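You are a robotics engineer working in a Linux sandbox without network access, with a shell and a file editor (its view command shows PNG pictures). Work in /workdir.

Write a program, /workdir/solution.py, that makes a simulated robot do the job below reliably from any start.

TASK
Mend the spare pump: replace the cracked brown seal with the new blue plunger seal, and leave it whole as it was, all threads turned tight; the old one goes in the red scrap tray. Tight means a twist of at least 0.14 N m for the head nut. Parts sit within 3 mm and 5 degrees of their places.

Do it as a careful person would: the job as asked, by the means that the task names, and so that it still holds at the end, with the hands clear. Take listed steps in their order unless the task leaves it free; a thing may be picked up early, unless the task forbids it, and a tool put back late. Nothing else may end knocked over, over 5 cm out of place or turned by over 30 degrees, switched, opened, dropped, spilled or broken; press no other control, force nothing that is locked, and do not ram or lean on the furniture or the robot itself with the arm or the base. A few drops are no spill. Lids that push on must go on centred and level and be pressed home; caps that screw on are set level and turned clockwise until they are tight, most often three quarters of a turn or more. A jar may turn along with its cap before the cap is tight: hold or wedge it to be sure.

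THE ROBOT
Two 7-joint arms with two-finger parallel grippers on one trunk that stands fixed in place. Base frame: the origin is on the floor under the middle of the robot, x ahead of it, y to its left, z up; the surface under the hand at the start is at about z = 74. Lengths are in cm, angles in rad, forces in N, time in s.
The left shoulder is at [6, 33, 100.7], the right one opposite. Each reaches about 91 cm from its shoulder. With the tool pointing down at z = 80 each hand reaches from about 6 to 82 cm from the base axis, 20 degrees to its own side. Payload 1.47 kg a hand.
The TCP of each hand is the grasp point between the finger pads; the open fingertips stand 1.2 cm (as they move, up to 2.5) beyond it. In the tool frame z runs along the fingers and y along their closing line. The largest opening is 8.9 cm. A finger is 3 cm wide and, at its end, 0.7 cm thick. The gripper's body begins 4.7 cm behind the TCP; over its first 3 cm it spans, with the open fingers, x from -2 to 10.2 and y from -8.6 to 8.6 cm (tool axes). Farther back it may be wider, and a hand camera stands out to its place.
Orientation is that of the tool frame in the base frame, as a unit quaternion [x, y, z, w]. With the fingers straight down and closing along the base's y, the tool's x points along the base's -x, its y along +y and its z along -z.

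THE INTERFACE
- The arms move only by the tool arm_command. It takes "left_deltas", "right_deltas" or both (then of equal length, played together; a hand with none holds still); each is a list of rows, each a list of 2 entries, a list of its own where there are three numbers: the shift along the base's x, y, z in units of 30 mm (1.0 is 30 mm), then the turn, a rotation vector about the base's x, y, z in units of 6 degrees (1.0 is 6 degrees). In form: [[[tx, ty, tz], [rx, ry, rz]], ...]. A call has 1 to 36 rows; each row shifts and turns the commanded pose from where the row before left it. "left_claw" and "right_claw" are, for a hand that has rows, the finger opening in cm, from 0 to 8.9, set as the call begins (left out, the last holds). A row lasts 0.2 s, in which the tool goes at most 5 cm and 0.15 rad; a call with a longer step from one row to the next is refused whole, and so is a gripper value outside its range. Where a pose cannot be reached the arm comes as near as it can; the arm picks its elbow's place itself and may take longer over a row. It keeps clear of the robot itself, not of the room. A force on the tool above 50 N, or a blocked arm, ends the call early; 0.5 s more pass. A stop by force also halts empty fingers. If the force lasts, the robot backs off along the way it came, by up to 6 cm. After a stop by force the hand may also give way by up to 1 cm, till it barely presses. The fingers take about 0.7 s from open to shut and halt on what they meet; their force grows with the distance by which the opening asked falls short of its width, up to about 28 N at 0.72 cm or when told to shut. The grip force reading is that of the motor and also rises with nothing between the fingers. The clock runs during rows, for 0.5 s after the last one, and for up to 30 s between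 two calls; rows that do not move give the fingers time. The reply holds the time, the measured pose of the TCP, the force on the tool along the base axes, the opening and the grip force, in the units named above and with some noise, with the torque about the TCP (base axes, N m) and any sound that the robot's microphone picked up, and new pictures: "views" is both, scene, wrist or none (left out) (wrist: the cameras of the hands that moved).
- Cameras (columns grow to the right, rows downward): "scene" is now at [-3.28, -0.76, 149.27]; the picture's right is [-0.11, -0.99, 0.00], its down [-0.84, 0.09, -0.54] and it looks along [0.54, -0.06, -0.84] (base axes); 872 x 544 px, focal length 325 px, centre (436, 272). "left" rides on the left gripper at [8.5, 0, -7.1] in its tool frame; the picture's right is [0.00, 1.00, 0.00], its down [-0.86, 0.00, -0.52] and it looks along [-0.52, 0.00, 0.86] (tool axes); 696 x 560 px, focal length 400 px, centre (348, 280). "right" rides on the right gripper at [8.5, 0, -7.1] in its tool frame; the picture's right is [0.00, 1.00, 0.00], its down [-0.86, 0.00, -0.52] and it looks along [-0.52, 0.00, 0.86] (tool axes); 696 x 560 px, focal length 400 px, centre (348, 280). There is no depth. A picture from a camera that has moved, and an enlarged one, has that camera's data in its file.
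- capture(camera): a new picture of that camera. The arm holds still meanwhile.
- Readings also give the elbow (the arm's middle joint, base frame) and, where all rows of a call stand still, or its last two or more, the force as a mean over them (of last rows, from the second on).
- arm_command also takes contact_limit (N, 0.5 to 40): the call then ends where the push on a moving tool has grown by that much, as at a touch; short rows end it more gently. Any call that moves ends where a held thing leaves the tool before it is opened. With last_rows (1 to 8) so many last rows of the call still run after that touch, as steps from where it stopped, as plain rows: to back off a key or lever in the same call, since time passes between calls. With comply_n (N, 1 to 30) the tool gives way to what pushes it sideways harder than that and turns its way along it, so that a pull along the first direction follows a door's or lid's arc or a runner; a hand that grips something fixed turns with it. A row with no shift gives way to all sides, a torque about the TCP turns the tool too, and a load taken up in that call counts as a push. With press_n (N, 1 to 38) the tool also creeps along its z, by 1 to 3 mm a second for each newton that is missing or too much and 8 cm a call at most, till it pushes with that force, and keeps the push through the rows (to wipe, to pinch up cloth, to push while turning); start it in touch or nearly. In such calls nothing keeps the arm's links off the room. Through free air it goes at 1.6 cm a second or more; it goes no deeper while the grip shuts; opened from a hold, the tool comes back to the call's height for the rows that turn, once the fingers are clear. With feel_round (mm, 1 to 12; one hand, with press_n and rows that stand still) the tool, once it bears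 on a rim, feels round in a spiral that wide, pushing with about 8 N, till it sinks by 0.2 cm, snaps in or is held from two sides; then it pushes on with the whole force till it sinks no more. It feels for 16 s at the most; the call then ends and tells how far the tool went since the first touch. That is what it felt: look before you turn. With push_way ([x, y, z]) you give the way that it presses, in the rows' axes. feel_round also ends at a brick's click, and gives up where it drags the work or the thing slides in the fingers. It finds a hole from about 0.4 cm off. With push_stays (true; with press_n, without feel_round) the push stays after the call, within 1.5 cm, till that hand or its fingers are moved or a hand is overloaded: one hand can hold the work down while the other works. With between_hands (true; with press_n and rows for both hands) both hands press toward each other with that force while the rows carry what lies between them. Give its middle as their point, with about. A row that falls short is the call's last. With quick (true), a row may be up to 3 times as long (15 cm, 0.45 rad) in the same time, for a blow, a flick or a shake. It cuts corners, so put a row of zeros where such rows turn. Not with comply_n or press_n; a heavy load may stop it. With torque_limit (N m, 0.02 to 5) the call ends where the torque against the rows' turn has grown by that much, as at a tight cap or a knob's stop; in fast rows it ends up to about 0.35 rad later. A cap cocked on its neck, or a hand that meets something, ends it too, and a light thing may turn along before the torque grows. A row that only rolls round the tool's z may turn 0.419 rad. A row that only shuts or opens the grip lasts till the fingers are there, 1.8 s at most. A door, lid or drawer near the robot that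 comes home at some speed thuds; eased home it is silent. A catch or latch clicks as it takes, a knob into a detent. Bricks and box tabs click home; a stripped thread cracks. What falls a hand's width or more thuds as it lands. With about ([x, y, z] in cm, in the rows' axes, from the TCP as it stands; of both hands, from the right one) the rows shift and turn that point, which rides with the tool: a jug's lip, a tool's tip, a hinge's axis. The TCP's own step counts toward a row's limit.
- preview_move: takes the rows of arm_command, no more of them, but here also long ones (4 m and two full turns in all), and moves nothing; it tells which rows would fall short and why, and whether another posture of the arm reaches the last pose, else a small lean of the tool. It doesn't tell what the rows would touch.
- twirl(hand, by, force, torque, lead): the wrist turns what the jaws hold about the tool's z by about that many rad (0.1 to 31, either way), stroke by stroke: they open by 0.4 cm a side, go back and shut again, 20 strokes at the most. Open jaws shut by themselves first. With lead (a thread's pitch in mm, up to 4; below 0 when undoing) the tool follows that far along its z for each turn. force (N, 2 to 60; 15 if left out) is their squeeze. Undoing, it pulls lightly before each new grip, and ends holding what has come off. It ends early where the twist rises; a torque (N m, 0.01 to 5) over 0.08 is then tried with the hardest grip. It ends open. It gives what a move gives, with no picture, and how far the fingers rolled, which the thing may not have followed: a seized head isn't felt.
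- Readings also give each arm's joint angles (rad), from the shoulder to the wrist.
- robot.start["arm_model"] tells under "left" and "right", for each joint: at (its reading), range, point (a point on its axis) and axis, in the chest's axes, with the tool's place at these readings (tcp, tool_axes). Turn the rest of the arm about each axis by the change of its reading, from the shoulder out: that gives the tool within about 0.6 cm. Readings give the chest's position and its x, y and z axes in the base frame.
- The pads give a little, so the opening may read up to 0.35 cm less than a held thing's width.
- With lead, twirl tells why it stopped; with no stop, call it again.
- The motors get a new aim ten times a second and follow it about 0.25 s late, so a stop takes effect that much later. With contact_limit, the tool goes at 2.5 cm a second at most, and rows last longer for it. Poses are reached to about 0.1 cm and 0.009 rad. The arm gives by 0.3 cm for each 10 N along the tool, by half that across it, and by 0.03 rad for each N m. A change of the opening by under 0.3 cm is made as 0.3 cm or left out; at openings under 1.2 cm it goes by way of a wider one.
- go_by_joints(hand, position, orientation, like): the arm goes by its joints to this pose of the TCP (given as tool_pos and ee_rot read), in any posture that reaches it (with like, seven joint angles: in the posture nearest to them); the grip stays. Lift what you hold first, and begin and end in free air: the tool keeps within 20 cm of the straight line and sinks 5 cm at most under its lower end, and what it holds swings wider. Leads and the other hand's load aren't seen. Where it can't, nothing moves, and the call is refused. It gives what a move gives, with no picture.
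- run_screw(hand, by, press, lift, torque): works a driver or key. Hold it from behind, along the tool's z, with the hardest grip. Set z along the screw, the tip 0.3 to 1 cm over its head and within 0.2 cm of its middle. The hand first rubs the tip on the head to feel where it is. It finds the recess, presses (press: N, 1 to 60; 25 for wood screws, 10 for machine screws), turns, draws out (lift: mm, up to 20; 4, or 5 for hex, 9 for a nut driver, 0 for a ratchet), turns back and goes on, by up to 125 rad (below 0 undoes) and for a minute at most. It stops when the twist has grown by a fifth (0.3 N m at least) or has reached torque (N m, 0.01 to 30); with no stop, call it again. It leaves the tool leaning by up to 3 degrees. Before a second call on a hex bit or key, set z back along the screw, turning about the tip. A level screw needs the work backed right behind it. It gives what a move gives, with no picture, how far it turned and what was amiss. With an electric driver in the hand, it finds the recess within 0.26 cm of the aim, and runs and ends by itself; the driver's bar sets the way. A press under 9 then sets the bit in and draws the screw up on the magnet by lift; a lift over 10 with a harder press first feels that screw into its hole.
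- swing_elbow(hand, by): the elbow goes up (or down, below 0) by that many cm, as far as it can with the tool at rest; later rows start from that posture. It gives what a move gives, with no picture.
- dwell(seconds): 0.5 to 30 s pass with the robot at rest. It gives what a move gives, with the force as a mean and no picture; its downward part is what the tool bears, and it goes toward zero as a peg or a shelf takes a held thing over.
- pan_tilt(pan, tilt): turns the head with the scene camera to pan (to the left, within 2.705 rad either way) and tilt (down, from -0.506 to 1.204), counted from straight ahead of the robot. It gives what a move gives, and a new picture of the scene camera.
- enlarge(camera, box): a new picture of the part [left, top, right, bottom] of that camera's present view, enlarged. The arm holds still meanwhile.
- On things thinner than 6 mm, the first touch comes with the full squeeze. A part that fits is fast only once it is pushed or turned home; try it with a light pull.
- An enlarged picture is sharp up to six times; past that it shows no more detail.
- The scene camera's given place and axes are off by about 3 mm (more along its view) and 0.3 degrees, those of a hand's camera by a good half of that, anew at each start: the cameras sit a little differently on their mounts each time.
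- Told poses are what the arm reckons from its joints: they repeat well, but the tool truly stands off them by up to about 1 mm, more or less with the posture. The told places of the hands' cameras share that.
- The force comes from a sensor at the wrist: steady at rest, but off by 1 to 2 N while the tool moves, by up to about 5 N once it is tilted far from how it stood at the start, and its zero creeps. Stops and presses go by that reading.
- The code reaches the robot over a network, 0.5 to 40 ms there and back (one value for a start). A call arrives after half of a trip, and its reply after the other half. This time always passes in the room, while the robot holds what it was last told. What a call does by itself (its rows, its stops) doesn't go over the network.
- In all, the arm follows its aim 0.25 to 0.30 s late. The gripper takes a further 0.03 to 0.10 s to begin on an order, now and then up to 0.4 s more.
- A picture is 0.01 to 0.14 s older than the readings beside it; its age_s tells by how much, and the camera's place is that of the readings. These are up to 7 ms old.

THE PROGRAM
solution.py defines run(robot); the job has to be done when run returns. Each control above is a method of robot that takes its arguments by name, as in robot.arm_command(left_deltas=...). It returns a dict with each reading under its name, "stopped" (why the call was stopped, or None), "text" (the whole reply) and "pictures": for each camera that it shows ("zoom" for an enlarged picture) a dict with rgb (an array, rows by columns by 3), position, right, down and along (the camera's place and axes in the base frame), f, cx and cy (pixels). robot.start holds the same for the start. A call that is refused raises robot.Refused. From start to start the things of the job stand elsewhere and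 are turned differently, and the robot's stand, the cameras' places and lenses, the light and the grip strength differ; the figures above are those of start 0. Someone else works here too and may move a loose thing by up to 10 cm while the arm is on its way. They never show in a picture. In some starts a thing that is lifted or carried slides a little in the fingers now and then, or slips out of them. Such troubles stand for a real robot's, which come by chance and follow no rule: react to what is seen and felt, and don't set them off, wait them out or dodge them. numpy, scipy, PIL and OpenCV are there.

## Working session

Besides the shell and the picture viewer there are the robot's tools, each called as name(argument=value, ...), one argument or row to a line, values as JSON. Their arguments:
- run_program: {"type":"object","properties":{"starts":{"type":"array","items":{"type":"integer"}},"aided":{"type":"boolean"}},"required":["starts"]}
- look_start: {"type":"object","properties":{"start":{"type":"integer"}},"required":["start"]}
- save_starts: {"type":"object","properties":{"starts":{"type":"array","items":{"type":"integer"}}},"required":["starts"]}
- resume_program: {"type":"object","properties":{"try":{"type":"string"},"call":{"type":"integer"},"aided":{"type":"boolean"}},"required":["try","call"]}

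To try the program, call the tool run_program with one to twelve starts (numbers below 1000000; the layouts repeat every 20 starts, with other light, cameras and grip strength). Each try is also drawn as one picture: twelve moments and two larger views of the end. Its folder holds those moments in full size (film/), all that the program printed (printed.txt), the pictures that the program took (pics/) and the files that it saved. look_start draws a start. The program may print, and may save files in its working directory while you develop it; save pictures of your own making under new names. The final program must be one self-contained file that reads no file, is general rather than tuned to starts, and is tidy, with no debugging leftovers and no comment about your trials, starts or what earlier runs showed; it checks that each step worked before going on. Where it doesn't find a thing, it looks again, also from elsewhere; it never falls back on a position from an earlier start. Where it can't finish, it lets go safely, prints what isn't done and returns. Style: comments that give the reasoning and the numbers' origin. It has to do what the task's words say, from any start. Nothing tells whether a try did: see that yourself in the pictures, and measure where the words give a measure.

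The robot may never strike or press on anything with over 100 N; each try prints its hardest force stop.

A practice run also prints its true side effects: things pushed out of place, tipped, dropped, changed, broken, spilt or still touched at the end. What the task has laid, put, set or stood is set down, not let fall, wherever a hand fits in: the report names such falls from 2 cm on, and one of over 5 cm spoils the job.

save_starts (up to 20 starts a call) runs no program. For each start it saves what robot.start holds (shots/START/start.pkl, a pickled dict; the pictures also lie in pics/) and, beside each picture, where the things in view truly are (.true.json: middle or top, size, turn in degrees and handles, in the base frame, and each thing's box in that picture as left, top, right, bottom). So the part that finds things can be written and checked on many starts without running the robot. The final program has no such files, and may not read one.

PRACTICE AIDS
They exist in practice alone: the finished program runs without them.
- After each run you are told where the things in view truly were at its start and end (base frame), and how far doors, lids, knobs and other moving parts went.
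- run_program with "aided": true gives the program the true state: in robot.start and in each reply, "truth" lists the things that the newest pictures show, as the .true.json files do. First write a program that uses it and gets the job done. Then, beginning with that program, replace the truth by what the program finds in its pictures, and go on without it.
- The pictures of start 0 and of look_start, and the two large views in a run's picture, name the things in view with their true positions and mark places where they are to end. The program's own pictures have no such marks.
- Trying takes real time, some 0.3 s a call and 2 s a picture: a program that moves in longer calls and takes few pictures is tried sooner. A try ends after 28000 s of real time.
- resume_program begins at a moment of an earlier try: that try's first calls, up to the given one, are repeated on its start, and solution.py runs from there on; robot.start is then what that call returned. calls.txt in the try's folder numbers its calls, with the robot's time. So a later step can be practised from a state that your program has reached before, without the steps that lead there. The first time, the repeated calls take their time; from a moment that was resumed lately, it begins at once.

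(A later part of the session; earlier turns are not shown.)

```bash
cd /workdir && cat src/p3_things.py
```

```text
# -------------------------------------------------------------------------------- the things
# Sizes were measured in the hand cameras' pictures. Each model has its origin in the middle of
# its foot and its length along x.

PLATE = 0.8          # top of the pump's base plate
DECK = 7.8           # top of the crankcase over the table; seals and seal case stand on it
PLUNGERS = (-2.1, 2.1)
PLUNGER_TOP = 1.9    # over the deck, as are the next two
HEAD_TOP = 5.2
STUD_TOP = 6.5
STUDS = (-5.6, 5.6)
THREAD = 0.75        # a nut rises this far from its seat before it is free
PITCH = 1.25         # mm
HANDLE = 9.43        # middle of the wrench's handle over the mouth of its socket
STAND_FLOOR, STAND_TOP = 0.35, 2.75
TRAY_FLOOR = 0.4


def is_blue(r, g, b):
    return (b > 0.43) & (r < 0.27)


def is_red(r, g, b):
    return (r > 0.5) & (g < 0.25)


def is_brown(r, g, b):
    return (r > 0.41) & (g > 0.25) & (b < 0.29)


def is_brass(r, g, b):
    return (b < 0.24) & (g > 0.34)


def is_steel(r, g, b):
    return np.maximum(abs(r - 1 / 3), abs(b - 1 / 3)) < 0.06


# A way to take a thing: a point of it, its width there, the hand's yaw and lean, how far off the
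# pads' middle (toward the camera) the point comes, how much wider than the thing the fingers open,
# and how unwelcome that way is.
Grip = collections.namedtuple('Grip', 'point width yaw lean edge spare cost', defaults=(0, 0, 1.8, 0))


def with_makeshifts(grips):
    """Add leaning, off-centre and narrow grips, which reach a part that has fallen next to a wall."""
    ways = itertools.product(grips, (0, 8, -8, 16, -16, 25, -25), (0, 0.7, -0.7, 1.2, -1.2), (1.8, 0.8))
    return grips + [grip._replace(lean=lean, edge=edge, spare=spare,
                                  cost=grip.cost + 1.5 + abs(lean) / 50 + abs(edge) / 2 + 2 * (grip.spare - spare))
                    for grip, lean, edge, spare in ways]


class Thing:
    """Something on the bench, and where it was last seen.

    `size` is its length, width and height, `period` the turn after which it looks the same (0 if
    round). `skin` are points on it that have its `colour`. `columns` are the blocks that a hand
    has to keep off: x, y, length, width and top. On its `shelves` (heights) a fallen part can lie.
    """

    def __init__(self, name, shape, size, period, colour=None, skin=None, columns=None, shelves=()):
        self.name, self.shape, self.size, self.period = name, shape, np.array(size), period
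        self.colour, self.skin, self.shelves = colour, skin, shelves
        self.squeeze, self.held_shape = 0.0, shape  # the opening to ask for to hold it, and its shape then
        self.give = 0.45  # how much under its width the opening may then read
        self.columns = columns or [(0, 0, *size)]
        self.small = max(size) < 3
        self.centre = UP * size[2] / 2
        self.corners = np.concatenate([part.corners for part in shape])
        self.pose, self.lost = None, True  # while it is lost, its pose is a guess

    @property
    def middle(self):
        return self.pose.place(self.centre)

    @property
    def lying(self):
        return self.pose.tilt > 45

    def fallen_attitudes(self):
        return []

    def postures(self, foot):
        """The ways it can rest with its skin over a point. The steps move its ends by a few pixels."""
        attitudes = [turn(yaw) for yaw in np.arange(0, self.period or 1, min(15, 60 / self.size[0]))]
        if self.pose:  # at the start all things stand upright
            attitudes += self.fallen_attitudes()
        return [Pose(foot - np.append((R @ self.skin.mean(0))[:2], (self.corners @ R[2]).min()), R) for R in attitudes]

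    def grips(self):
        """Across its width; high enough to keep the fingertips 7 mm off what it stands on."""
        return [Grip(self.pose.place(UP * 1.45), self.size[1], self.pose.yaw + about) for about in (0, 180)]

    def would_stand(self, pose):
        """Whether it ends upright if it is let go in that attitude."""
        return pose.R[2, 2] > math.cos(math.radians(4))

    def has_colour(self, view, pose):
        if self.colour is None:
            return True
        skin = pose.place(self.skin)
        rgb = sample(view.smooth, view.project(skin[view.shows(skin)]))
        return len(rgb) > 0 and np.mean(self.colour(*view.shares(rgb))) > 0.5

    def doubt(self, view, pose):
        """What speaks against a fit, apart from its edges and colour; on the scale of its `match`."""
        return 0.0


class Ring(Thing):
    """A nut or a seal: small, and alike at both ends."""

    def fallen_attitudes(self):
        return [turn(yaw, 90) for yaw in range(0, 180, 15)]

    def grips(self):
        middle, width = self.middle, self.size[1]
        if self.lying:
            # Best across its axis, by the corner of the fingers that is lowest when it is stood up.
            axis = heading(self.pose.R[:, 2])
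            grips = [Grip(middle, width, axis + about, edge=-0.7) for about in (0, 180)]
            # Any other way at least gets it out into the open.
            for yaw in (axis + 90, axis - 90, *range(0, 360, 15)):
                span = np.ptp(self.pose.place(self.corners) @ turn(yaw)[:, 1])
                grips.append(Grip(middle, span, yaw, cost=3 if abs(wrap(yaw - axis, 90)) > 5 else 1.5))
            return with_makeshifts(grips)
        # The jaws turn a nut that they meet a little off its flats.
        turns = [(about, abs(wrap(about - 30, self.period or 15))) for about in range(0, 360, 15)]
        return with_makeshifts([Grip(middle, width, self.pose.yaw + about, cost=off / 10)
                                for about, off in turns if off < 20])

    def would_stand(self, pose):
        return pose.tilt < 30


class Nut(Ring):
    def doubt(self, view, pose):
        """Many a grey corner has a nut's outline; but it doesn't stand alone, and has no dark bore."""
        doubt = clutter(view, view.outline(self.shape, pose)[1], pose.place(self.centre), 1.5)
        sight = pose.local(view.camera.at) - self.centre
        if abs(sight[2]) > 0.35 * norm(sight):
            end = self.size[2] * (sight[2] > 0)
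            bore, face = (sample(view.smooth, view.project(pose.place(ring(r, end)))).mean() for r in (0.2, 0.56))
            doubt += 0.5 * (bore > 0.8 * face)
        return doubt


class Wrench(Thing):
    def fallen_attitudes(self):
        """Flat on the table, with one end up on a rim, or propped on its socket and an end of its handle."""
        return [turn(yaw, *tilt) for tilt in ((0, 90), (0, 75), (0, 105), (72.5, 0)) for yaw in range(0, 360, 6)]

    def grips(self):
        """Of the fallen wrench. The first one lets the hand stand it up; the others just get it out."""
        place, shaft = self.pose.place, heading(-self.pose.R[:, 2])
        if abs(self.pose.R[2, 0]) > 0.7:  # propped
            return with_makeshifts([Grip(place(UP * HANDLE), 1.6, shaft + 90 - 90 * side, 25 * side, 0.7 * side)
                                    for side in (1, -1)])
        grips = [Grip(place(UP * 6), 1.0, shaft, lean=25, edge=0.7)]
        for about in (0, 180):
            grips += [Grip(place(UP * z), width, shaft + about, cost=2) for z, width in ((5.3, 1.0), (1.1, 2.14))]
            grips += [Grip(place([x, 0, HANDLE]), 1.75, self.pose.yaw + about, cost=3) for x in (-2.8, 2.8)]
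        return with_makeshifts(grips)


def new_nut():
    shape = [prism(ring(0.758, 0, sides=6), 0, 1.6, [ring(0.42, 0)], Faceted)]
    return Nut('a head nut', shape, (1.31, 1.31, 1.6), 60, is_steel, ring(0.5, 1.2))


def seal_shape(stretch=(1, 1, 1)):
    outside, bore = ([ring(radius, z) * stretch for z in (0, 1.08)] for radius in (1.08, 0.64))
    return [Solid(*outside, rims=bore)]


def new_seal(name, colour):
    seal = Ring(name, seal_shape(), (2.15, 2.15, 1.1), 0, colour, ring(0.85, 0.9))
    seal.give = 1.2  # the full grip squashes it flat
    return seal


def new_stack():
    """The seal case with the brass head on it; the valves between them stay in when both are lifted."""
    shape = [prism(oblong(13.56, 4.24, 0.37, 0), 0, 3.2),
             prism(oblong(13.24, 3.19, 0.3, 0), 3.2, HEAD_TOP, [ring(0.49, 0, (x, 0)) for x in STUDS])]
    shape += [Solid(ring(1.015, HEAD_TOP, (x, 0), 6), ring(1.015, HEAD_TOP + 0.43, (x, 0), 6)) for x in PLUNGERS]
    return Thing('the head with the seal case', shape, (13.6, 4.2, HEAD_TOP), 180, is_brass,
                 oblong(9, 2, 0.9, HEAD_TOP), [(0, 0, 13.6, 4.2, HEAD_TOP), (0, 0, 6.2, 2, HEAD_TOP + 0.5)], [HEAD_TOP])


def new_pump(stack):
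    """Base plate, crankcase and motor, as first seen: with the stack on it."""
    motor = Solid(*[ring(4.43, x, (0, 5.43))[:, [2, 0, 1]] for x in (11, 23.6)])
    shape = [prism(oblong(33.5, 12.3, 0.1, 0, (7.75, 0)), 0, 0.65), prism(oblong(15.2, 7.7, 0.8, 0), 0.65, DECK), motor]
    shape += [Solid(part.corners + UP * DECK) for part in stack.shape[:2]]
    columns = [(7.75, 0, 33.5, 12.3, PLATE), (0, 0, 15.2, 8, DECK), (8.5, 0, 2, 6, 8.4)]
    columns += [(16.5, 0, 14.3, width, top) for width, top in ((8.9, 8), (7.2, 9.3), (4.4, 10))]  # the round motor
    columns += [(x, 0, 1, 1, DECK + STUD_TOP) for x in STUDS]
    columns += [(x, 0, 2.2, 2.2, DECK + PLUNGER_TOP) for x in PLUNGERS]
    return Thing('the pump', shape, (15, 12, 13), 360, is_brass, stack.skin + UP * DECK, columns, [PLATE, DECK])


def new_tray():
    rim = oblong(12, 10, 0.78, 2.45)
    shape = [Solid(oblong(12, 10, 0.78, 0), rim, rims=[rim])]
    walls = [(x, 0, 0.5, 10, 2.6) for x in (-5.75, 5.75)] + [(0, y, 12, 0.5, 2.6) for y in (-4.75, 4.75)]
    return Thing('the red scrap tray', shape, (12, 10, 2.6), 180, is_red, oblong(10, 8, 3, 1.5),
                 [(0, 0, 12, 10, TRAY_FLOOR)] + walls, [TRAY_FLOOR])


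def new_wrench():
    rounding = [(0.52 * (1 - math.cos(a)), 0.52 * (1 - math.sin(a))) for a in np.radians([0, 22, 45, 68, 90])]
    handle = [oblong(8 - 2 * inward, 1.65 - 2 * inward, 0.521 - inward, HANDLE + side * (0.9 - lower))
              for side in (1, -1) for inward, lower in rounding]
    collar = Solid(ring(0.55, 7.35), ring(0.75, 8), ring(0.78, 8.7))
    neck = ring(0.49, 3.05)
    socket = Solid(ring(1.07, 0), ring(1.07, 2.2), neck, rims=[neck])
    shape = [Solid(*handle), collar, Solid(neck, ring(0.49, 7.4)), socket]
    return Wrench('the tee wrench', shape, (8, 2.2, 10.3), 180, is_blue, oblong(6, 0.4, 0.1, HANDLE))


def new_stand():
    shape = [prism(oblong(6, 6, 0.2, 0), 0, STAND_TOP, [ring(1.18, 0)])]
    return Thing('the wrench stand', shape, (6, 6, STAND_TOP), 90)


def new_leaflet():
    """An A3 board that leans back by 30 degrees on a prop; the origin is under its lower edge."""
    board = [np.array([[x, back + 15 * rise, 26.5 * rise] for x in (-21, 21) for rise in (0, 1)]) for back in (0, 0.3)]
    backs = [0, 0.25, 0.5, 0.75, 1, 1.5, *range(2, 16)]
    steps = [(0, (20 + y) / 2, 42, 20 - y, 26.5 * beyond / 15) for y, beyond in zip(backs, backs[1:])]
    return Thing('the leaflet', [Solid(*board)], (42, 20, 26.5), 360, columns=steps)


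PLUNGER_SHAPE = [Solid(ring(0.6, 0), ring(0.6, PLUNGER_TOP - 0.25), ring(0.45, PLUNGER_TOP))]

# The rubber pad and the steel tip of each wide-open finger, in the tool's frame.
FINGER_SHAPE = [Solid(*[oblong(length, width, corner, side * y, (tip - length / 2, 0.05))[:, [1, 2, 0]] for y in faces])
                for side in (1, -1)
                for length, width, corner, tip, faces in ((4.0, 2.935, 0.29, 1.095, (4.452, 4.567)),
                                                          (1.8, 3.416, 0.37, 1.071, (4.567, 5.048)))]


def box_points(low, high, spacing):
    """A grid of points over the faces of a box."""
    lines = [np.linspace(a, b, math.ceil(abs(b - a) / spacing) + 1) for a, b in zip(low, high)]
    grid = np.stack(np.meshgrid(*lines), -1).reshape(-1, 3)
    return grid[((grid == low) | (grid == high)).any(1)]


class Room:
    """The bench as upright blocks: what a hand has to keep off, and what a part can lie on."""

    def __init__(self, things, pump):
        self.pump, rows = pump, []
        for thing in things:
            if thing.pose is not None and thing.small:
                rows.append([*thing.middle[:2], 0, *[max(thing.size) / 2] * 2, thing.middle[2] + max(thing.size) / 2])
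            elif thing.pose is not None:
                for x, y, length, width, top in thing.columns:
                    at = thing.pose.place([x, y, top])
                    rows.append([*at[:2], math.radians(thing.pose.yaw), length / 2, width / 2, at[2]])
        self.levels = [TABLE] + [thing.pose.at[2] + z for thing in things if thing.pose for z in thing.shelves]
        self.x, self.y, self.yaw, self.half_length, self.half_width, self.top = np.reshape(rows, (-1, 6)).T

    def _beside(self, points):
        """The level distance from each point to each block."""
        dx, dy = points[:, :1] - self.x, points[:, 1:2] - self.y
        c, s = np.cos(self.yaw), np.sin(self.yaw)
        along, across = abs(c * dx + s * dy) - self.half_length, abs(c * dy - s * dx) - self.half_width
        return np.hypot(along.clip(0), across.clip(0))

    def floor(self, points, margin=0.0):
        """The height of what is under each point, or within `margin` of being so."""
        return np.where(self._beside(np.atleast_2d(points)) <= margin, self.top, TABLE).max(1, initial=TABLE)

    def bears(self, spot, level):
        """Whether a part can lie at a spot on that level. The table's edges are reckoned from the pump."""
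        x, y, _ = self.pump.pose.local(spot)
        return -50 < x < 58 and -28 < y < 25 and abs(self.floor(spot)[0] - level) < 0.01

    def gap(self, points, level):
        """How near the points come to any block that stands out over a level."""
        gaps = np.hypot(self._beside(points), (points[:, 2:] - self.top).clip(0))
        return gaps[:, self.top > level + 0.1].min(initial=99)

    def hides(self, point, eye):
        sight = point + np.linspace(0, 1, 200)[:, None] * (eye - point)
        return (self.floor(sight) > sight[:, 2] + 0.5).any()


LEVEL_PLAY = (0.3, 0.3, 0.005, 0.01, 0.01, 8)  # of a thing that rests on something level
LOOSE_PLAY = (0.3, 0.3, 0.2, 3, 3, 8)          # of a long one that has fallen, perhaps across something


def settle(view, thing, poses, radius):
    """Fit a resting thing near one of the poses; None if it isn't there."""
    found = []
    for _, group in itertools.groupby(poses, lambda pose: round(pose.R[2, 2], 1)):
        rough = scan(view, thing.shape, list(group), radius)
        if rough.match < 0.2:
            continue
        middle = rough.place(thing.centre)
        if not thing.small:  # from close by, a degree moves its ends by several pixels
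            turned = [Pose(middle, turn(step) @ rough.R).carrying(Pose(-thing.centre))
                      for step in np.arange(-3, 3.1, 0.5)]
            rough = scan(view, thing.shape, turned, 0.35)
        play = LOOSE_PLAY if rough.tilt > 45 and not thing.small else LEVEL_PLAY
        pose = fit(view, thing.shape, rough, play, pivot=middle)
        if pose.match > 0.45 and thing.has_colour(view, pose):
            pose.match -= thing.doubt(view, pose)
            found.append(pose)
    return max((pose for pose in found if pose.match > 0.45), key=lambda pose: pose.match, default=None)


def search(view, thing, room, near, within):
    """Look for a thing all over a picture, no farther than `within` from the point `near`."""
    if thing.colour is not is_steel:
        marks = patches(view, thing.colour)
    else:  # without a colour to go by, it takes some ten pixels to tell it
        size = max(thing.size) / view.pixel_size(near)
        marks = specks(view, min(size, 40)) if size > 10 else []
    skin, seeds = thing.skin.mean(0), []
    for (pixel, extent), level in itertools.product(marks, room.levels if thing.small else [TABLE]):
        spot = view.on_level(pixel, level + skin[2])
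        sight = view.camera.at - spot
        if norm((spot - near)[:2]) < within and 0.4 < extent * view.pixel_size(spot) / max(thing.size) < 2.5:
            visible = sight[2] > 0.4 * norm(sight) and not room.hides(spot, view.camera.at)
            if not thing.small or (visible and room.bears(spot, level)):
                seeds.append((norm((spot - near)[:2]), pixel, level))
    found = []
    for _, pixel, level in sorted(seeds, key=lambda seed: seed[0])[:30]:
        poses = thing.postures(UP * level)
        for pose in poses:
            pose.at += view.on_level(pixel, pose.place(skin)[2]) - pose.place(skin)
        found.append(settle(view, thing, poses, max(1.3, thing.size[0] / 5)))
    return max(filter(None, found), key=lambda pose: pose.match, default=None)
```

```bash
cd /workdir && cat src/p4_hand.py
```

```text
# --------------------------------------------------------------------------------- the hands

STILL = [[0, 0, 0], [0, 0, 0]]
WIDE = 8.9


def fingertips(opening):
    """How far the fingertips stand beyond the TCP; felt out against the table."""
    return np.interp(opening, (0, 1.3, 2.2, 3.2, 4.2, 6, WIDE), (2.43, 2.52, 2.52, 2.47, 2.39, 2.11, 1.21))


def finger_boxes(opening):
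    """Each finger's tip and the link behind it, as opposite corners in the tool's frame."""
    tip, inner = fingertips(opening), opening / 2
    return [((-width, side * inner, tip - near), (width, side * (inner + thick), tip - far))
            for side in (1, -1) for width, thick, near, far in ((1.75, 0.75, 0, 2), (2, 2.8, 2, 4.2))]


@functools.lru_cache
def hand_points(opening):
    """Points all over the hand: fingers and the space that they sweep, knuckles, camera and wrist.

    They lie so close that no stud fits between them.
    """
    span, tip = min(opening / 2 + 4.8, 8.6), fingertips(opening)
    boxes = finger_boxes(opening) + [((-1.75, -opening / 2, tip), (1.75, opening / 2, tip - 4.2)),
                                     ((-2.1, -span, -8), (2.1, span, tip - 4.2)), ((2, -2.3, -12), (10.2, 2.3, -4.7))]
    return np.concatenate([box_points(*box, 0.7) for box in boxes] + [ring(5.5, z) for z in range(-26, -7, 2)])


class Hand:
    """One arm with its gripper and camera.

    Rows add to the commanded pose, which no reading shows, and each landing scatters about it by
    0.3 mm. So `aim` and `angles` keep that pose by adding up the rows, and only lean on the readings.
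    """

    def __init__(self, robot, side):
        self.robot, self.side, self.sign = robot, side, 1 if side == 'left' else -1
        self.shoulder = np.array([6, 33 * self.sign, 100.7])
        self.home = np.array([25.0, 45 * self.sign, 110]), np.array([180.0 - 120 * self.sign, 0, 0])
        self.readings = dict(robot.start)
        self.aim, self.angles = self.tool.at, angles_of(self.tool.R, self._wrist_yaw())
        self.load = self.hold = None  # the held thing, and its pose in the tool's frame
        self.load_width = 0.0
        self.sight = None  # a view with the camera's pose in the tool's frame

    def _read(self, name):
        return np.array(self.readings[f'{self.side}_{name}'], float)

    @property
    def tool(self):
        return Pose(self._read('tool_pos'), Rotation.from_quat(self._read('ee_rot')).as_matrix())

    @property
    def held(self):
        return self.tool.carrying(self.hold)

    @property
    def force(self):
        return self._read('contact_force')

    @property
    def opening(self):
        return float(self._read('opening'))

    @property
    def turned_over(self):
        """Whether the wrist is bent the wrong way round, as it can be after a strong lean."""
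        return self._read('joint angles')[5] < 0

    def note_load(self, thing, hold):
        self.load, self.hold, self.load_width = thing, hold, self.opening

    def twist_about(self, tip):
        """The torque about the vertical through a point of the tool (N m)."""
        return (self._read('wrist_torque') - np.cross(self.tool.R @ tip / 100, self.force))[2]

    def facing(self, at):
        """The yaw that has the last joint in mid-range at a place; it turns 180 either way from there."""
        return 180 + heading(at - self.shoulder)

    def _wrist_yaw(self):
        return self.facing(self.tool.at) + self.sign * math.degrees(self._read('joint angles')[6])

    def _wrist(self, at, angles):
        """The wrist joint, from the shoulder. This length and those in `slack` are the arm model's."""
        return at - 24.7 * attitude(angles)[:, 2] - self.shoulder

    def slack(self, at, angles=ORIGIN):
        """How much farther the arm could stretch."""
        wrist = self._wrist(at, angles)
        return 64.8 - math.hypot(norm(wrist[:2]) - 7.6, wrist[2])

    def cramped(self, at, angles):
        """Whether the wrist would come so near the shoulder or the chest that the arm folds up."""
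        wrist = self._wrist(at, angles)
        return norm(wrist[:2]) < 24 or wrist[0] < 15

    def reaches(self, *places):
        return all(self.slack(at) > 0.7 for at in places)

    def _call(self, control, **arguments):
        try:
            reply = getattr(self.robot, control)(**arguments)
        except self.robot.Refused as refusal:
            raise Trouble(f'the {self.side} arm refused a move ({refusal})') from refusal
        self.readings.update(reply)
        return reply['stopped'] or ''

    def _reckon(self):
        """Take over a reading that is off by more than a landing's scatter, else a sixth of it."""
        miss, askew = self.tool.at - self.aim, angles_of(self.tool.R, self.angles[0]) - self.angles
        self.aim = self.aim + np.where(abs(miss) > 0.12, miss, miss / 6)
        self.angles = self.angles + np.where(abs(askew) > 0.8, askew, askew / 6)
        return norm(miss), norm(askew)

    def unwind(self):
        """Get into a plain posture, at home if possible: elbow up, every joint far from its ends."""
        at, angles = self.home
        # On that way the tool may swing wide and sink 5 cm, so it starts from well over the leaflet.
        rows = [[[0, 0, 1], [0, 0, 0]]] * round((at[2] - self.tool.at[2]) / 3)
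        if rows:
            self._call('arm_command', **{self.side + '_deltas': rows})
            self._reckon()
        inward = (180 - self.facing(at)) * self.sign
        like = np.radians([inward, 0, 0, 115, 0, 75, self.sign * (angles[0] - self.facing(at))])
        for _ in range(4):
            with contextlib.suppress(Trouble):
                self._call('go_by_joints', hand=self.side, position=at.tolist(), like=like.tolist(),
                           orientation=Rotation.from_matrix(attitude(angles)).as_quat().tolist())
                self.aim, self.angles = at, angles
                self._reckon()
                return
            # A wound-up shoulder has no such way. Stretching the arm out either turns it back, or
            # else opens a way once the elbow is out to the side.
            self.go(self.shoulder + [52, 0, 12], np.array([180.0, 0, 0]))
            if abs(self._read('joint angles')[0]) < math.pi / 2:
                return self.raise_elbow()
            self._call('swing_elbow', hand=self.side, by=-8)
        raise Trouble(f'the {self.side} arm does not unwind')

    def raise_elbow(self):
        self._call('swing_elbow', hand=self.side, by=40)

    def _falls_short(self, rows):
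        return 'fall short' in self.robot.preview_move(**{self.side + '_deltas': rows})['text']

    def follow(self, points, angles, pace=3.0, touch=None, tip=ORIGIN):
        """Lead the tool's point `tip` along a path, `pace` cm a row. True if it met `touch` N on the way."""
        track = np.vstack([np.append(self.aim + attitude(self.angles) @ tip, self.angles), np.hstack([points, angles])])
        shift, swing = (norm(np.diff(part, axis=0), axis=1) for part in (track[:, :3], track[:, 3:]))
        # A row may turn 8.6 degrees at most.
        effort = np.cumsum([0, *np.maximum((shift + np.radians(swing) * norm(tip)) / pace, swing / 7.5) + 1e-6])
        marks = np.linspace(0, effort[-1], math.ceil(effort[-1]) + 1)
        track = np.column_stack([np.interp(marks, effort, column) for column in track.T])
        poses = [Pose(row[:3] - attitude(row[3:]) @ tip, attitude(row[3:])) for row in track]
        rows = [[((b.at - a.at) / 3).tolist(), (Rotation.from_matrix(b.R @ a.R.T).as_rotvec(degrees=True) / 6).tolist()]
                for a, b in zip(poses, poses[1:])]
        for first in range(0, len(rows), 34):  # a call takes 36
            part = rows[first:first + 34]
            # An arm that falls short leaves its line without a stop, so ask first.
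            if (shift.sum() > 1.5 or swing.sum() > 4) and self._falls_short(part):
                self.raise_elbow()
                if self._falls_short(part):
                    raise Stuck(f'the {self.side} hand cannot get there')
            options = {'contact_limit': touch} if touch else {}
            wait = [] if touch else [STILL] * 2  # the arm follows its aim 0.3 s late
            stopped = self._call('arm_command', **{self.side + '_deltas': part + wait}, **options)
            last, tool = first + len(part), self.tool
            if stopped:
                last = min(range(first, last + 1),
                           key=lambda k: norm(poses[k].at - tool.at) + norm(poses[k].R - tool.R))
            self.aim, self.angles = poses[last].at, track[last, 3:]
            miss, askew = self._reckon()
            if self.load and ('left the tool' in stopped or self.opening < self.load_width - self.load.give):
                raise Dropped(f'{self.load.name} slipped out of the fingers')
            if stopped and touch:
                return True
            if stopped:
                raise Trouble(f'the {self.side} hand was held up: {stopped}')
            if miss > 0.8 or askew > 4:
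                raise Stuck(f'the {self.side} hand fell short')
        return False

    def go(self, at, angles=None, **options):
        return self.follow([at], [self.angles if angles is None else angles], **options)

    def shift(self, step, **options):
        return self.go(self.aim + step, **options)

    def swivel(self, angle, tip):
        """Turn about the vertical through a point of the tool."""
        self.go(self.aim + attitude(self.angles) @ tip, self.angles + [angle, 0, 0], tip=tip)

    def claw(self, opening):
        self._call('arm_command', **{self.side + '_deltas': [STILL], self.side + '_claw': float(opening)})

    def rest(self):
        self._call('dwell', seconds=0.5)

    def twirl(self, **options):
        """Spin a nut with the fingers; returns why it stopped."""
        stopped = self._call('twirl', hand=self.side, force=20, **options)
        self.angles = np.array([angles_of(self.tool.R, self._wrist_yaw())[0], *self.angles[1:]])
        self._reckon()
        return stopped

    def calibrate(self):
        """Find how the camera sits on its mount, from where it sees the wide-open fingers.

        Its told place is off by 2 mm or so, more than the parts' fits allow. Needs bare table below.
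        """
        self.rest()
        picture = self.robot.capture(camera=self.side)['pictures'][self.side]
        view, tool = View(picture), self.tool
        eye, axes = view.camera.at, view.camera.R
        guesses = [Pose(tool.at + depth * axes[:, 2], tool.R) for depth in np.arange(-0.6, 0.61, 0.15)]
        rough = scan(view, FINGER_SHAPE, guesses, 0.6, axes)
        seen = fit(view, FINGER_SHAPE, rough, (0.5, 0.5, 0.5, 0.17, 0.17, 0.17), axes, eye)  # its told axes are good
        self.sight = View(picture, cast_of(picture), seen.relative(view.camera))
        return seen.match > 0.4

    def look(self, points=None):
        """A view from the hand's camera, with empty fingers blanked out; enlarged on `points`, if given."""
        self.rest()
        tool = self.tool
        if points is None:
            picture = self.robot.capture(camera=self.side)['pictures'][self.side]
        else:
            box = box_around(self.sight, tool.local(points))
            picture = self.robot.enlarge(camera=self.side, box=box)['pictures']['zoom']
        view = View(picture, self.sight.white, tool.carrying(self.sight.camera))
        if self.load is None:
            for box in finger_boxes(self.opening):
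                view.hide(tool.place(box_points(*box, spacing=9)))
        return view


def box_around(view, points):
    """A part of the picture, of its own shape, that holds the points; a third of its width at least."""
    size, pixels = np.array(view.rgb.shape[1::-1]), view.project(points)
    half = size / 2 * np.clip(((np.ptp(pixels, axis=0) + 60) / size).max(), 1 / 3, 1)
    middle = np.clip((pixels.min(0) + pixels.max(0)) / 2, half, size - half)
    return np.concatenate([middle - half, middle + half]).round().astype(int).tolist()
```

```bash
cd /workdir && cat src/p5_bench.py
```

```text
# ------------------------------------------------------------- finding, taking and setting down

HOVER = 6.5      # over a grip; the fingertips then clear every loose thing, wherever it has been moved
LEAN_BACK = -65  # any farther, and the gripper's body would meet the table
LEAN_OVER = 55   # the same the other way, where the camera comes first


class Bench:
    """The things on the table, and the handling that is the same for all of them."""

    def __init__(self, robot):
        self.robot, self.hands = robot, [Hand(robot, 'left'), Hand(robot, 'right')]
        self.stack, self.nuts = new_stack(), [new_nut(), new_nut()]
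        self.pump, self.tray, self.leaflet = new_pump(self.stack), new_tray(), new_leaflet()
        self.wrench, self.stand = new_wrench(), new_stand()
        self.old_seal = new_seal('the brown seal', is_brown)
        self.new_seal = new_seal('the blue seal', is_blue)
        # The new seal is soft: 2 mm under its width holds it with some 2 N and leaves it nearly round.
        self.new_seal.squeeze, self.new_seal.held_shape = 1.95, seal_shape((1.03, 0.91, 1))
        # 7 mm under the case's width gives the full grip, yet cannot close on the narrower head alone.
        self.stack.squeeze = 3.5
        self.things = [self.pump, self.stack, *self.nuts, self.old_seal, self.new_seal,
                       self.tray, self.wrench, self.stand, self.leaflet]
        self.white = None
        self.snags = []  # TCP poses at which the fingers met something unforeseen

    def room(self, without=None):
        left_out = [without] + [hand.load for hand in self.hands]
        return Room([thing for thing in self.things if thing not in left_out], self.pump)

    def hand_for(self, *places):
        """The left hand if it reaches them all, as the pump's open end is on its side; else the right."""
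        for hand in self.hands:
            if hand.reaches(*places):
                return hand
        raise Trouble('neither hand reaches')

    # ----- getting about

    def headroom(self, hand, at, angles, body):
        """The point, raised till hand and load pass over all that is within 2 cm of them."""
        points = body @ attitude(angles).T + at
        # A load goes low, where a slip does least harm; but a small one over the tray's rim.
        least = TABLE + (1.5 if hand.load is self.stack else 3.2)
        return at + UP * max(0, (np.maximum(self.room().floor(points, 2) + 1.5, least) - points[:, 2]).max())

    def route(self, hand, at):
        """41 points on the way to a place. A load comes to the pump and leaves it straight by the front:
        over the round motor, a fallen part would roll far."""
        pump, corners = self.pump.pose, [hand.aim, at]
        if hand.load and hand.load is not self.stack:
            ends = pump.local(corners)
            over = Room([self.pump], self.pump).floor(np.linspace(*corners, 41)) > TABLE
            if over.mean() * norm((at - hand.aim)[:2]) > (15 if over.all() else 8) and ends[:, 1].max() < 6.5:
                corners[1:1] = pump.place([[x, min(y, -13), z] for x, y, z in ends])
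        marks = np.cumsum([0, *norm(np.diff(corners, axis=0)[:, :2], axis=1) + 1e-3])
        stations = np.linspace(0, marks[-1], 41)
        return np.column_stack([np.interp(stations, marks, column) for column in np.transpose(corners)])

    def travel(self, hand, at, angles, opening=None, stay_clear=False):
        """Go to a pose over whatever is in the way, with the other hand at home."""
        for other in self.hands:
            if other is not hand:
                self.retire(other)
        if hand.turned_over and hand.load is None:
            with contextlib.suppress(Trouble):
                hand.unwind()
        if opening is not None and abs(hand.opening - opening) > 0.3:
            hand.claw(opening)
        try:
            self.glide(hand, at, angles)
        except Stuck:  # the posture drifts from move to move, till a joint is at its end
            hand.unwind()
            self.glide(hand, at, angles)
        if hand.aim[2] > at[2] + 0.13 and not stay_clear:
            hand.go(at, pace=2)

    def glide(self, hand, at, angles):
        body = hand_points(hand.opening)
        path, turns = self.route(hand, at), np.linspace(hand.angles, angles, 41)
        if hand.load:
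            body = np.vstack([body, hand.hold.place(hand.load.corners)])
            path[1:-1, 2] = TABLE
        heights = np.array([self.headroom(hand, *station, body)[2] for station in zip(path, turns)])
        # One hump at most, with slopes, so that the lagging arm doesn't cut its corners by much.
        heights = np.minimum(np.maximum.accumulate(heights), np.maximum.accumulate(heights[::-1])[::-1])
        way = np.cumsum([0, *norm(np.diff(path[:, :2], axis=0), axis=1) + 0.15 * norm(turns[1] - turns[0])])
        path[:, 2] = (heights - (4 if hand.load else 1.5) * abs(way - way[:, None])).max(1)
        if path[0, 2] > hand.aim[2] + 0.3:
            hand.go(path[0])
        hand.follow(path, turns)

    def retire(self, hand):
        if norm(hand.aim - hand.home[0]) > 1:
            self.travel(hand, *hand.home)

    # ----- finding

    def scene(self, pan=0.0):
        picture = self.robot.pan_tilt(pan=pan, tilt=0.95)['pictures']['scene']
        if self.white is None:
            self.white = cast_of(picture)
        return View(picture, self.white)

    def survey(self):
        """Find everything before anything is taken apart, and check the hands' cameras."""
        for hand in self.hands:
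            hand.unwind()
        ahead, pump = np.array([50, 0, TABLE]), self.pump
        for pan in (0.0, 0.35, -0.35):
            view = self.scene(pan)
            pump.pose = pump.pose or search(view, pump, self.room(), ahead, 50)
            if pump.pose is None:
                continue
            self.stack.pose = pump.pose.carrying(Pose(UP * DECK))
            behind = [pump.pose.carrying(Pose([x, 22, 0], turn(yaw))) for x in (-9, 9) for yaw in range(-30, 31, 3)]
            self.leaflet.pose = self.leaflet.pose or scan(view, self.leaflet.shape, behind, 14)
            for thing in (self.wrench, self.tray, self.new_seal):
                thing.pose = thing.pose or search(view, thing, self.room(), ahead, 50)
            if self.wrench.pose and self.tray.pose:
                break
        else:
            raise Trouble('the pump, the wrench and the tray are not all in sight')
        self.stand.pose = self.wrench.pose
        for hand, beyond in zip(self.hands[::-1], (40, -20)):
            self.calibrate(hand, beyond)
        if self.new_seal.pose is None:
            self.hunt(self.new_seal)
        self.new_seal.lost = False

    def calibrate(self, hand, beyond):
        """Over the bare table beyond the pump's end, looking outward; if need be, turned a little."""
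        for aside in (0, 35, -35):
            angles = np.array([180 - (90 + aside) * hand.sign, 0, 0])
            self.travel(hand, self.pump.pose.place([beyond, -8, 14]), angles, WIDE, stay_clear=True)
            if hand.calibrate():
                return
        raise Trouble(f'the {hand.side} camera does not show its fingers')

    def see(self, view, thing, within=0):
        """Whether a view shows the thing where it was, or `within` so far of there; notes its pose if so."""
        near = thing.pose.place(thing.skin.mean(0)) if thing.pose else self.pump.pose.at
        pose = None
        if thing in self.nuts:
            for twin in self.nuts:
                if twin is not thing and not twin.lost:
                    view.hide(twin.pose.place(twin.corners))
        if thing.pose:
            foot = np.append(near[:2], self.room(thing).floor(near)[0] if thing.small else TABLE)
            pose = settle(view, thing, thing.postures(foot), 1.3)
        if within and pose is None:
            pose = search(view, thing, self.room(thing), near, within)
        if pose is None:
            return False
        if thing is self.stack and abs(wrap(pose.yaw - thing.pose.yaw)) > 90:
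            pose.R = turn(180) @ pose.R  # its ends look alike, but are to go back as they were
        thing.pose = pose
        return True

    def peer(self, spot, height=20, yaw=None):
        """A hand's view of a spot on the table from above, or from as near there as it gets."""
        at = np.append(spot[:2], TABLE + height)
        hand = max(self.hands, key=lambda h: (h.load is not None, min(h.slack(at), 1), -norm(h.aim - at)))
        while hand.slack(at + UP * 4) < 1:
            at[:2] += (hand.shoulder - at)[:2] / norm((hand.shoulder - at)[:2])
        aside = 0 if yaw is None else np.clip(wrap(yaw - hand.facing(at)), -145, 145)
        with contextlib.suppress(Stuck):
            angles = np.array([hand.facing(at) + aside, 0, 0])
            self.travel(hand, at, angles, None if hand.load else WIDE, stay_clear=True)
        return hand.look()

    def confirm(self, thing):
        """Whether it shows the same from a side where nothing hides it, looking into its bore."""
        room, first = self.room(thing), thing.middle
        for _ in range(2):
            axis = thing.pose.R[:, 2]
            way = max(ring(1, 0, sides=12), key=lambda way: abs(way @ axis) + 0.1 * abs(way[1])
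                      - 2 * room.hides(first - UP * 0.5, first - 14 * way + UP * 21))
            if not self.see(self.peer(first - 6 * way, 14, heading(way)), thing) or norm(thing.middle - first) > 1.5:
                break
            if abs(axis @ thing.pose.R[:, 2]) > 0.9:
                return True
        return False

    def views_about(self, centre):
        """Ever farther views in search of something that was last at `centre`."""
        yield self.peer(centre)
        for hand in self.hands:
            if hand.load is None:
                self.retire(hand)
        whole = self.scene()
        box = box_around(whole, centre + 15 * ring(1, 0, sides=8))
        yield View(self.robot.enlarge(camera='scene', box=box)['pictures']['zoom'], self.white)
        yield whole
        # The pump hides the strip behind it from the head.
        behind = self.pump.pose.place([[x, 6, 0] for x in (0, 18, -18, 36)])
        for spot in [*sorted(behind, key=lambda spot: norm(spot - centre)), *(centre + ring(13, 0, sides=4))]:
            yield self.peer(spot)

    def hunt(self, thing):
        last, centre = thing.pose, thing.middle if thing.pose else self.pump.pose.at
        for view in self.views_about(np.append(centre[:2], TABLE)):
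            for _ in range(3):
                if not self.see(view, thing, 60):
                    break
                view.hide(thing.pose.place(thing.corners))
                if not thing.small or self.confirm(thing):
                    thing.lost = False
                    return
                thing.pose = last
        raise Trouble(f'{thing.name} is nowhere to be seen')

    # ----- taking

    def best_grip(self, thing, hands):
        """The hand, the grip, and the TCP and angles for it that have the most room; None if none has any."""
        room, level = self.room(thing), thing.pose.place(thing.corners)[:, 2].min()
        options = []
        for hand, grip in itertools.product(hands, thing.grips()):
            facing = hand.facing(grip.point)
            yaw = facing + wrap(grip.yaw - facing)
            if abs(yaw - facing) < 168:  # past 145 the last joint may be at its end, by how the elbow stands
                turning = abs(yaw - hand.angles[0]) / 600 + abs(yaw - facing) / 900 + 5 * (abs(yaw - facing) > 145)
                options.append((grip.cost + turning + hands.index(hand), hand, grip, np.array([yaw, grip.lean, 0])))
        best, merit = None, -math.inf
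        for cost, hand, grip, angles in sorted(options, key=lambda option: option[0]):
            if 1.5 - cost < merit:
                break
            # The pads reach 7.5 mm past the point, unless that brings their ends within 2.3 mm of the floor.
            R, tip = attitude(angles), fingertips(grip.width)
            at = grip.point - R @ [grip.edge, 0, tip - 0.75]
            half = grip.width / 2 + 0.4
            ends = Pose(at, R).place([[x / 4, y, tip] for x in range(-6, 7) for y in (half, -half)])
            short = max(0, (np.minimum(room.floor(ends, 0.2), level) + 0.23 - ends[:, 2]).max()) / -R[2, 2]
            at -= short * R[:, 2]
            if short > (0.6 if thing.lying else 0.15 + thing.size[2] / 2) or hand.slack(at + UP * HOVER, angles) < 0.7:
                continue
            if room.gap(ends, level) == 0:  # the quick test first
                continue
            gap = room.gap(hand_points(grip.width + grip.spare) @ R.T + at, level)
            cost += 5 * (gap < 0.15)
            cost += 2 * sum(norm(snag.at - at) < 1 and abs(snag.R[:, 1] @ R[:, 1]) > 0.97 for snag in self.snags)
            if gap > 0.01 and min(gap, 1.5) - cost > merit:
                best, merit = (hand, grip, at, angles), min(gap, 1.5) - cost
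        return best

    def grasp(self, hand, thing, at, angles, grip=None):
        """Come straight down from above the thing, and shut on it."""
        hand.go(np.append(at[:2], hand.aim[2]), angles)
        if hand.go(at, pace=0.5, touch=5) and hand.aim[2] > at[2] + 0.3:
            self.snags.append(Pose(at, attitude(angles)))
            raise Trouble(f'the fingers met something on the way to {thing.name}')
        self.shut_on(hand, thing, *(grip[:2] if grip else (thing.middle, thing.size[1])))

    def shut_on(self, hand, thing, point, width):
        before = hand.opening
        # A small part on its side may turn between the jaws, so they shut fully and any width will do.
        squeeze, least = (0, 0.4) if thing.small and thing.lying else (thing.squeeze, width - thing.give)
        hand.claw(squeeze)
        if not least < hand.opening < width + 0.35:
            hand.claw(before)
            raise Trouble(f'the fingers did not shut on {thing.name}')
        hold, point = hand.tool.relative(thing.pose), thing.pose.local(point)
        if not thing.small:  # the pads have turned its flat sides to lie against them
            side = hold.R[:, abs(hold.R[1]).argmax()]
            hold.R = Rotation.from_rotvec(np.cross(side * np.sign(side[1]), [0, 1, 0])).as_matrix() @ hold.R
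        hold.at[1] -= hold.place(point)[1]  # and the jaws have centred it
        hand.note_load(thing, hold)

    def lift(self, hand, height, limit=20):
        """Raise the load straight up. A light grip reads the same with nothing in it, so that is looked at."""
        thing = hand.load
        if hand.shift(UP * height, pace=0.5, touch=limit):
            raise Trouble(f'{thing.name} has caught on something')
        if thing is self.new_seal and not thing.lying and not thing.has_colour(hand.look(), hand.held):
            raise Dropped(f'{thing.name} is not in the fingers')

    def pick(self, thing, hands):
        """Take a loose thing from wherever it now lies; returns the hand that has it."""
        for _ in range(6):
            if thing.lost:
                self.hunt(thing)
            plan = self.best_grip(thing, hands)
            if plan is None:
                thing.lost = True
                self.hunt(self.tray)  # it is loose, and may no longer be in the way
                raise Trouble(f'there is no room to take {thing.name}')
            hand, grip, at, angles = plan
            self.travel(hand, at + UP * HOVER, angles, grip.width + grip.spare, stay_clear=True)
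            view = hand.look()
            thing.lost = not self.see(view, thing)
            if thing.lost:
                continue
            if norm(self.tray.middle - thing.middle) < 15:  # it may have been moved, too
                self.see(view, self.tray)
            taker, grip, at, angles = self.best_grip(thing, hands) or [None] * 4
            if taker is hand and norm((at - hand.aim)[:2]) < 1.3 and norm(angles - hand.angles) < 35:
                if abs(hand.opening - grip.width - grip.spare) > 0.3:
                    hand.claw(grip.width + grip.spare)
                self.grasp(hand, thing, at, angles, grip)
                self.lift(hand, 1.5)
                return hand, grip
        raise Trouble(f'{thing.name} could not be taken')

    def take(self, thing, *places):
        """Take a thing upright and squarely, in a hand that reaches the places.

        Where the first grip cannot be such a one, the thing is set down in the open and taken again.
        """
        able = [hand for hand in self.hands if hand.reaches(*places)]
        for _ in range(4):
            hand, grip = self.pick(thing, able + [hand for hand in self.hands if hand not in able])
            if hand in able and grip.cost == 0 and not thing.lying:
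                return hand
            self.park(hand, hand if hand in able else self.hand_for(*places))
        raise Trouble(f'{thing.name} could not be taken squarely')

    # ----- setting down

    def resting_place(self, hand, spot, angles):
        """The TCP at which the load touches down on a spot."""
        held = Pose(ORIGIN, attitude(angles)).carrying(hand.hold)
        return spot - np.append(held.place(hand.load.centre)[:2], held.place(hand.load.corners)[:, 2].min())

    def set_down(self, hand, spot, angles):
        thing, at = hand.load, self.resting_place(hand, spot, angles)
        self.travel(hand, at + UP * 1.8, angles)
        hand.go(at - UP * 0.6, pace=0.15, touch=6 if thing is self.stack else 3)
        self.release(hand, hand.held)
        hand.shift(-HOVER * attitude(angles)[:, 2])

    def release(self, hand, pose):
        thing, hand.load = hand.load, None
        thing.pose, thing.lost = pose, False
        hand.claw(max(hand.opening, thing.size[1] * thing.small) + 1.6)

    def standing_lean(self, hand):
        """The lean that stands the load up, or levels it if it has swivelled; None if the grip allows none."""
        lean = LEAN_BACK if hand.load.small else np.clip(angles_of(hand.hold.R.T, 0)[1], LEAN_BACK, LEAN_OVER)
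        leant = Pose(ORIGIN, attitude([0, lean, 0]))
        held = leant.carrying(hand.hold)
        fingers, foot = leant.place(hand_points(hand.opening))[:, 2].min(), held.place(hand.load.corners)[:, 2].min()
        return lean if hand.load.would_stand(held) and fingers > foot - 0.45 else None

    def open_spots(self, thing, near):
        """Places on the table with room about them, nearest first. Its front edge is 28 cm from the pump."""
        room, pump = self.room(), self.pump.pose
        spots = np.array([[x, y, 0] for x in range(-36, 49, 3) for y in range(-21, 1, 3)])
        if thing is not self.stack:  # the strip off the pump's open end is kept for that
            spots = spots[(spots[:, 1] < -7) | (spots[:, 0] > 0)]
        spots = [spot for spot in pump.place(spots) if room.gap(spot[None], TABLE) > 5.5]
        if thing is self.wrench:  # the leaning hand that takes it again needs this much beside anything tall
            spots = [spot for spot in spots if room.gap(spot[None], TABLE + 5) > 14]
        outward = 0.5 if thing is self.stack else 0
        return sorted(spots, key=lambda spot: norm((spot - near)[:2]) + outward * pump.local(spot)[0])

    def park(self, hand, taker=None):
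        """Set the load down on the nearest open spot in the taker's reach; upright, if the grip allows."""
        thing, room, lean = hand.load, self.room(), self.standing_lean(hand)
        body = np.vstack([hand_points(hand.opening + 1.8), hand.hold.place(thing.corners)])
        for spot in self.open_spots(thing, hand.aim):
            if not (taker or hand).reaches(spot + UP * 10):
                continue
            facing = hand.facing(spot)
            if thing is self.wrench and lean is not None:  # with its handle across the right arm, as in the stand
                stood = Pose(ORIGIN, attitude([facing, lean, 0])).carrying(hand.hold)
                handy = facing + wrap(self.hands[1].facing(spot) - 80 - stood.yaw, 180)
            elif hand.held.tilt < 45:
                handy = np.clip(hand.angles[0], facing - 90, facing + 90)
            elif lean is None:  # it stays lying: across the arm, where the better grip is easy
                handy = facing + wrap(hand.angles[0] - heading(hand.held.R[:, 2]) + 90, 180)
            else:
                handy = facing
            for yaw in handy + np.array([0, 20, -20, 40, -40, 60, -60]):
                angles = np.array([yaw, hand.angles[1] if lean is None else lean, 0])
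                at = self.resting_place(hand, spot, angles)
                R = attitude(angles)
                handles = hand.slack(at + UP * HOVER, angles) > 1 and not hand.cramped(at - HOVER * R[:, 2], angles)
                if handles and room.gap(body @ R.T + at, TABLE) > 2.5:
                    return self.set_down(hand, spot, angles)
        raise Trouble(f'there is no room to set {thing.name} down')
```

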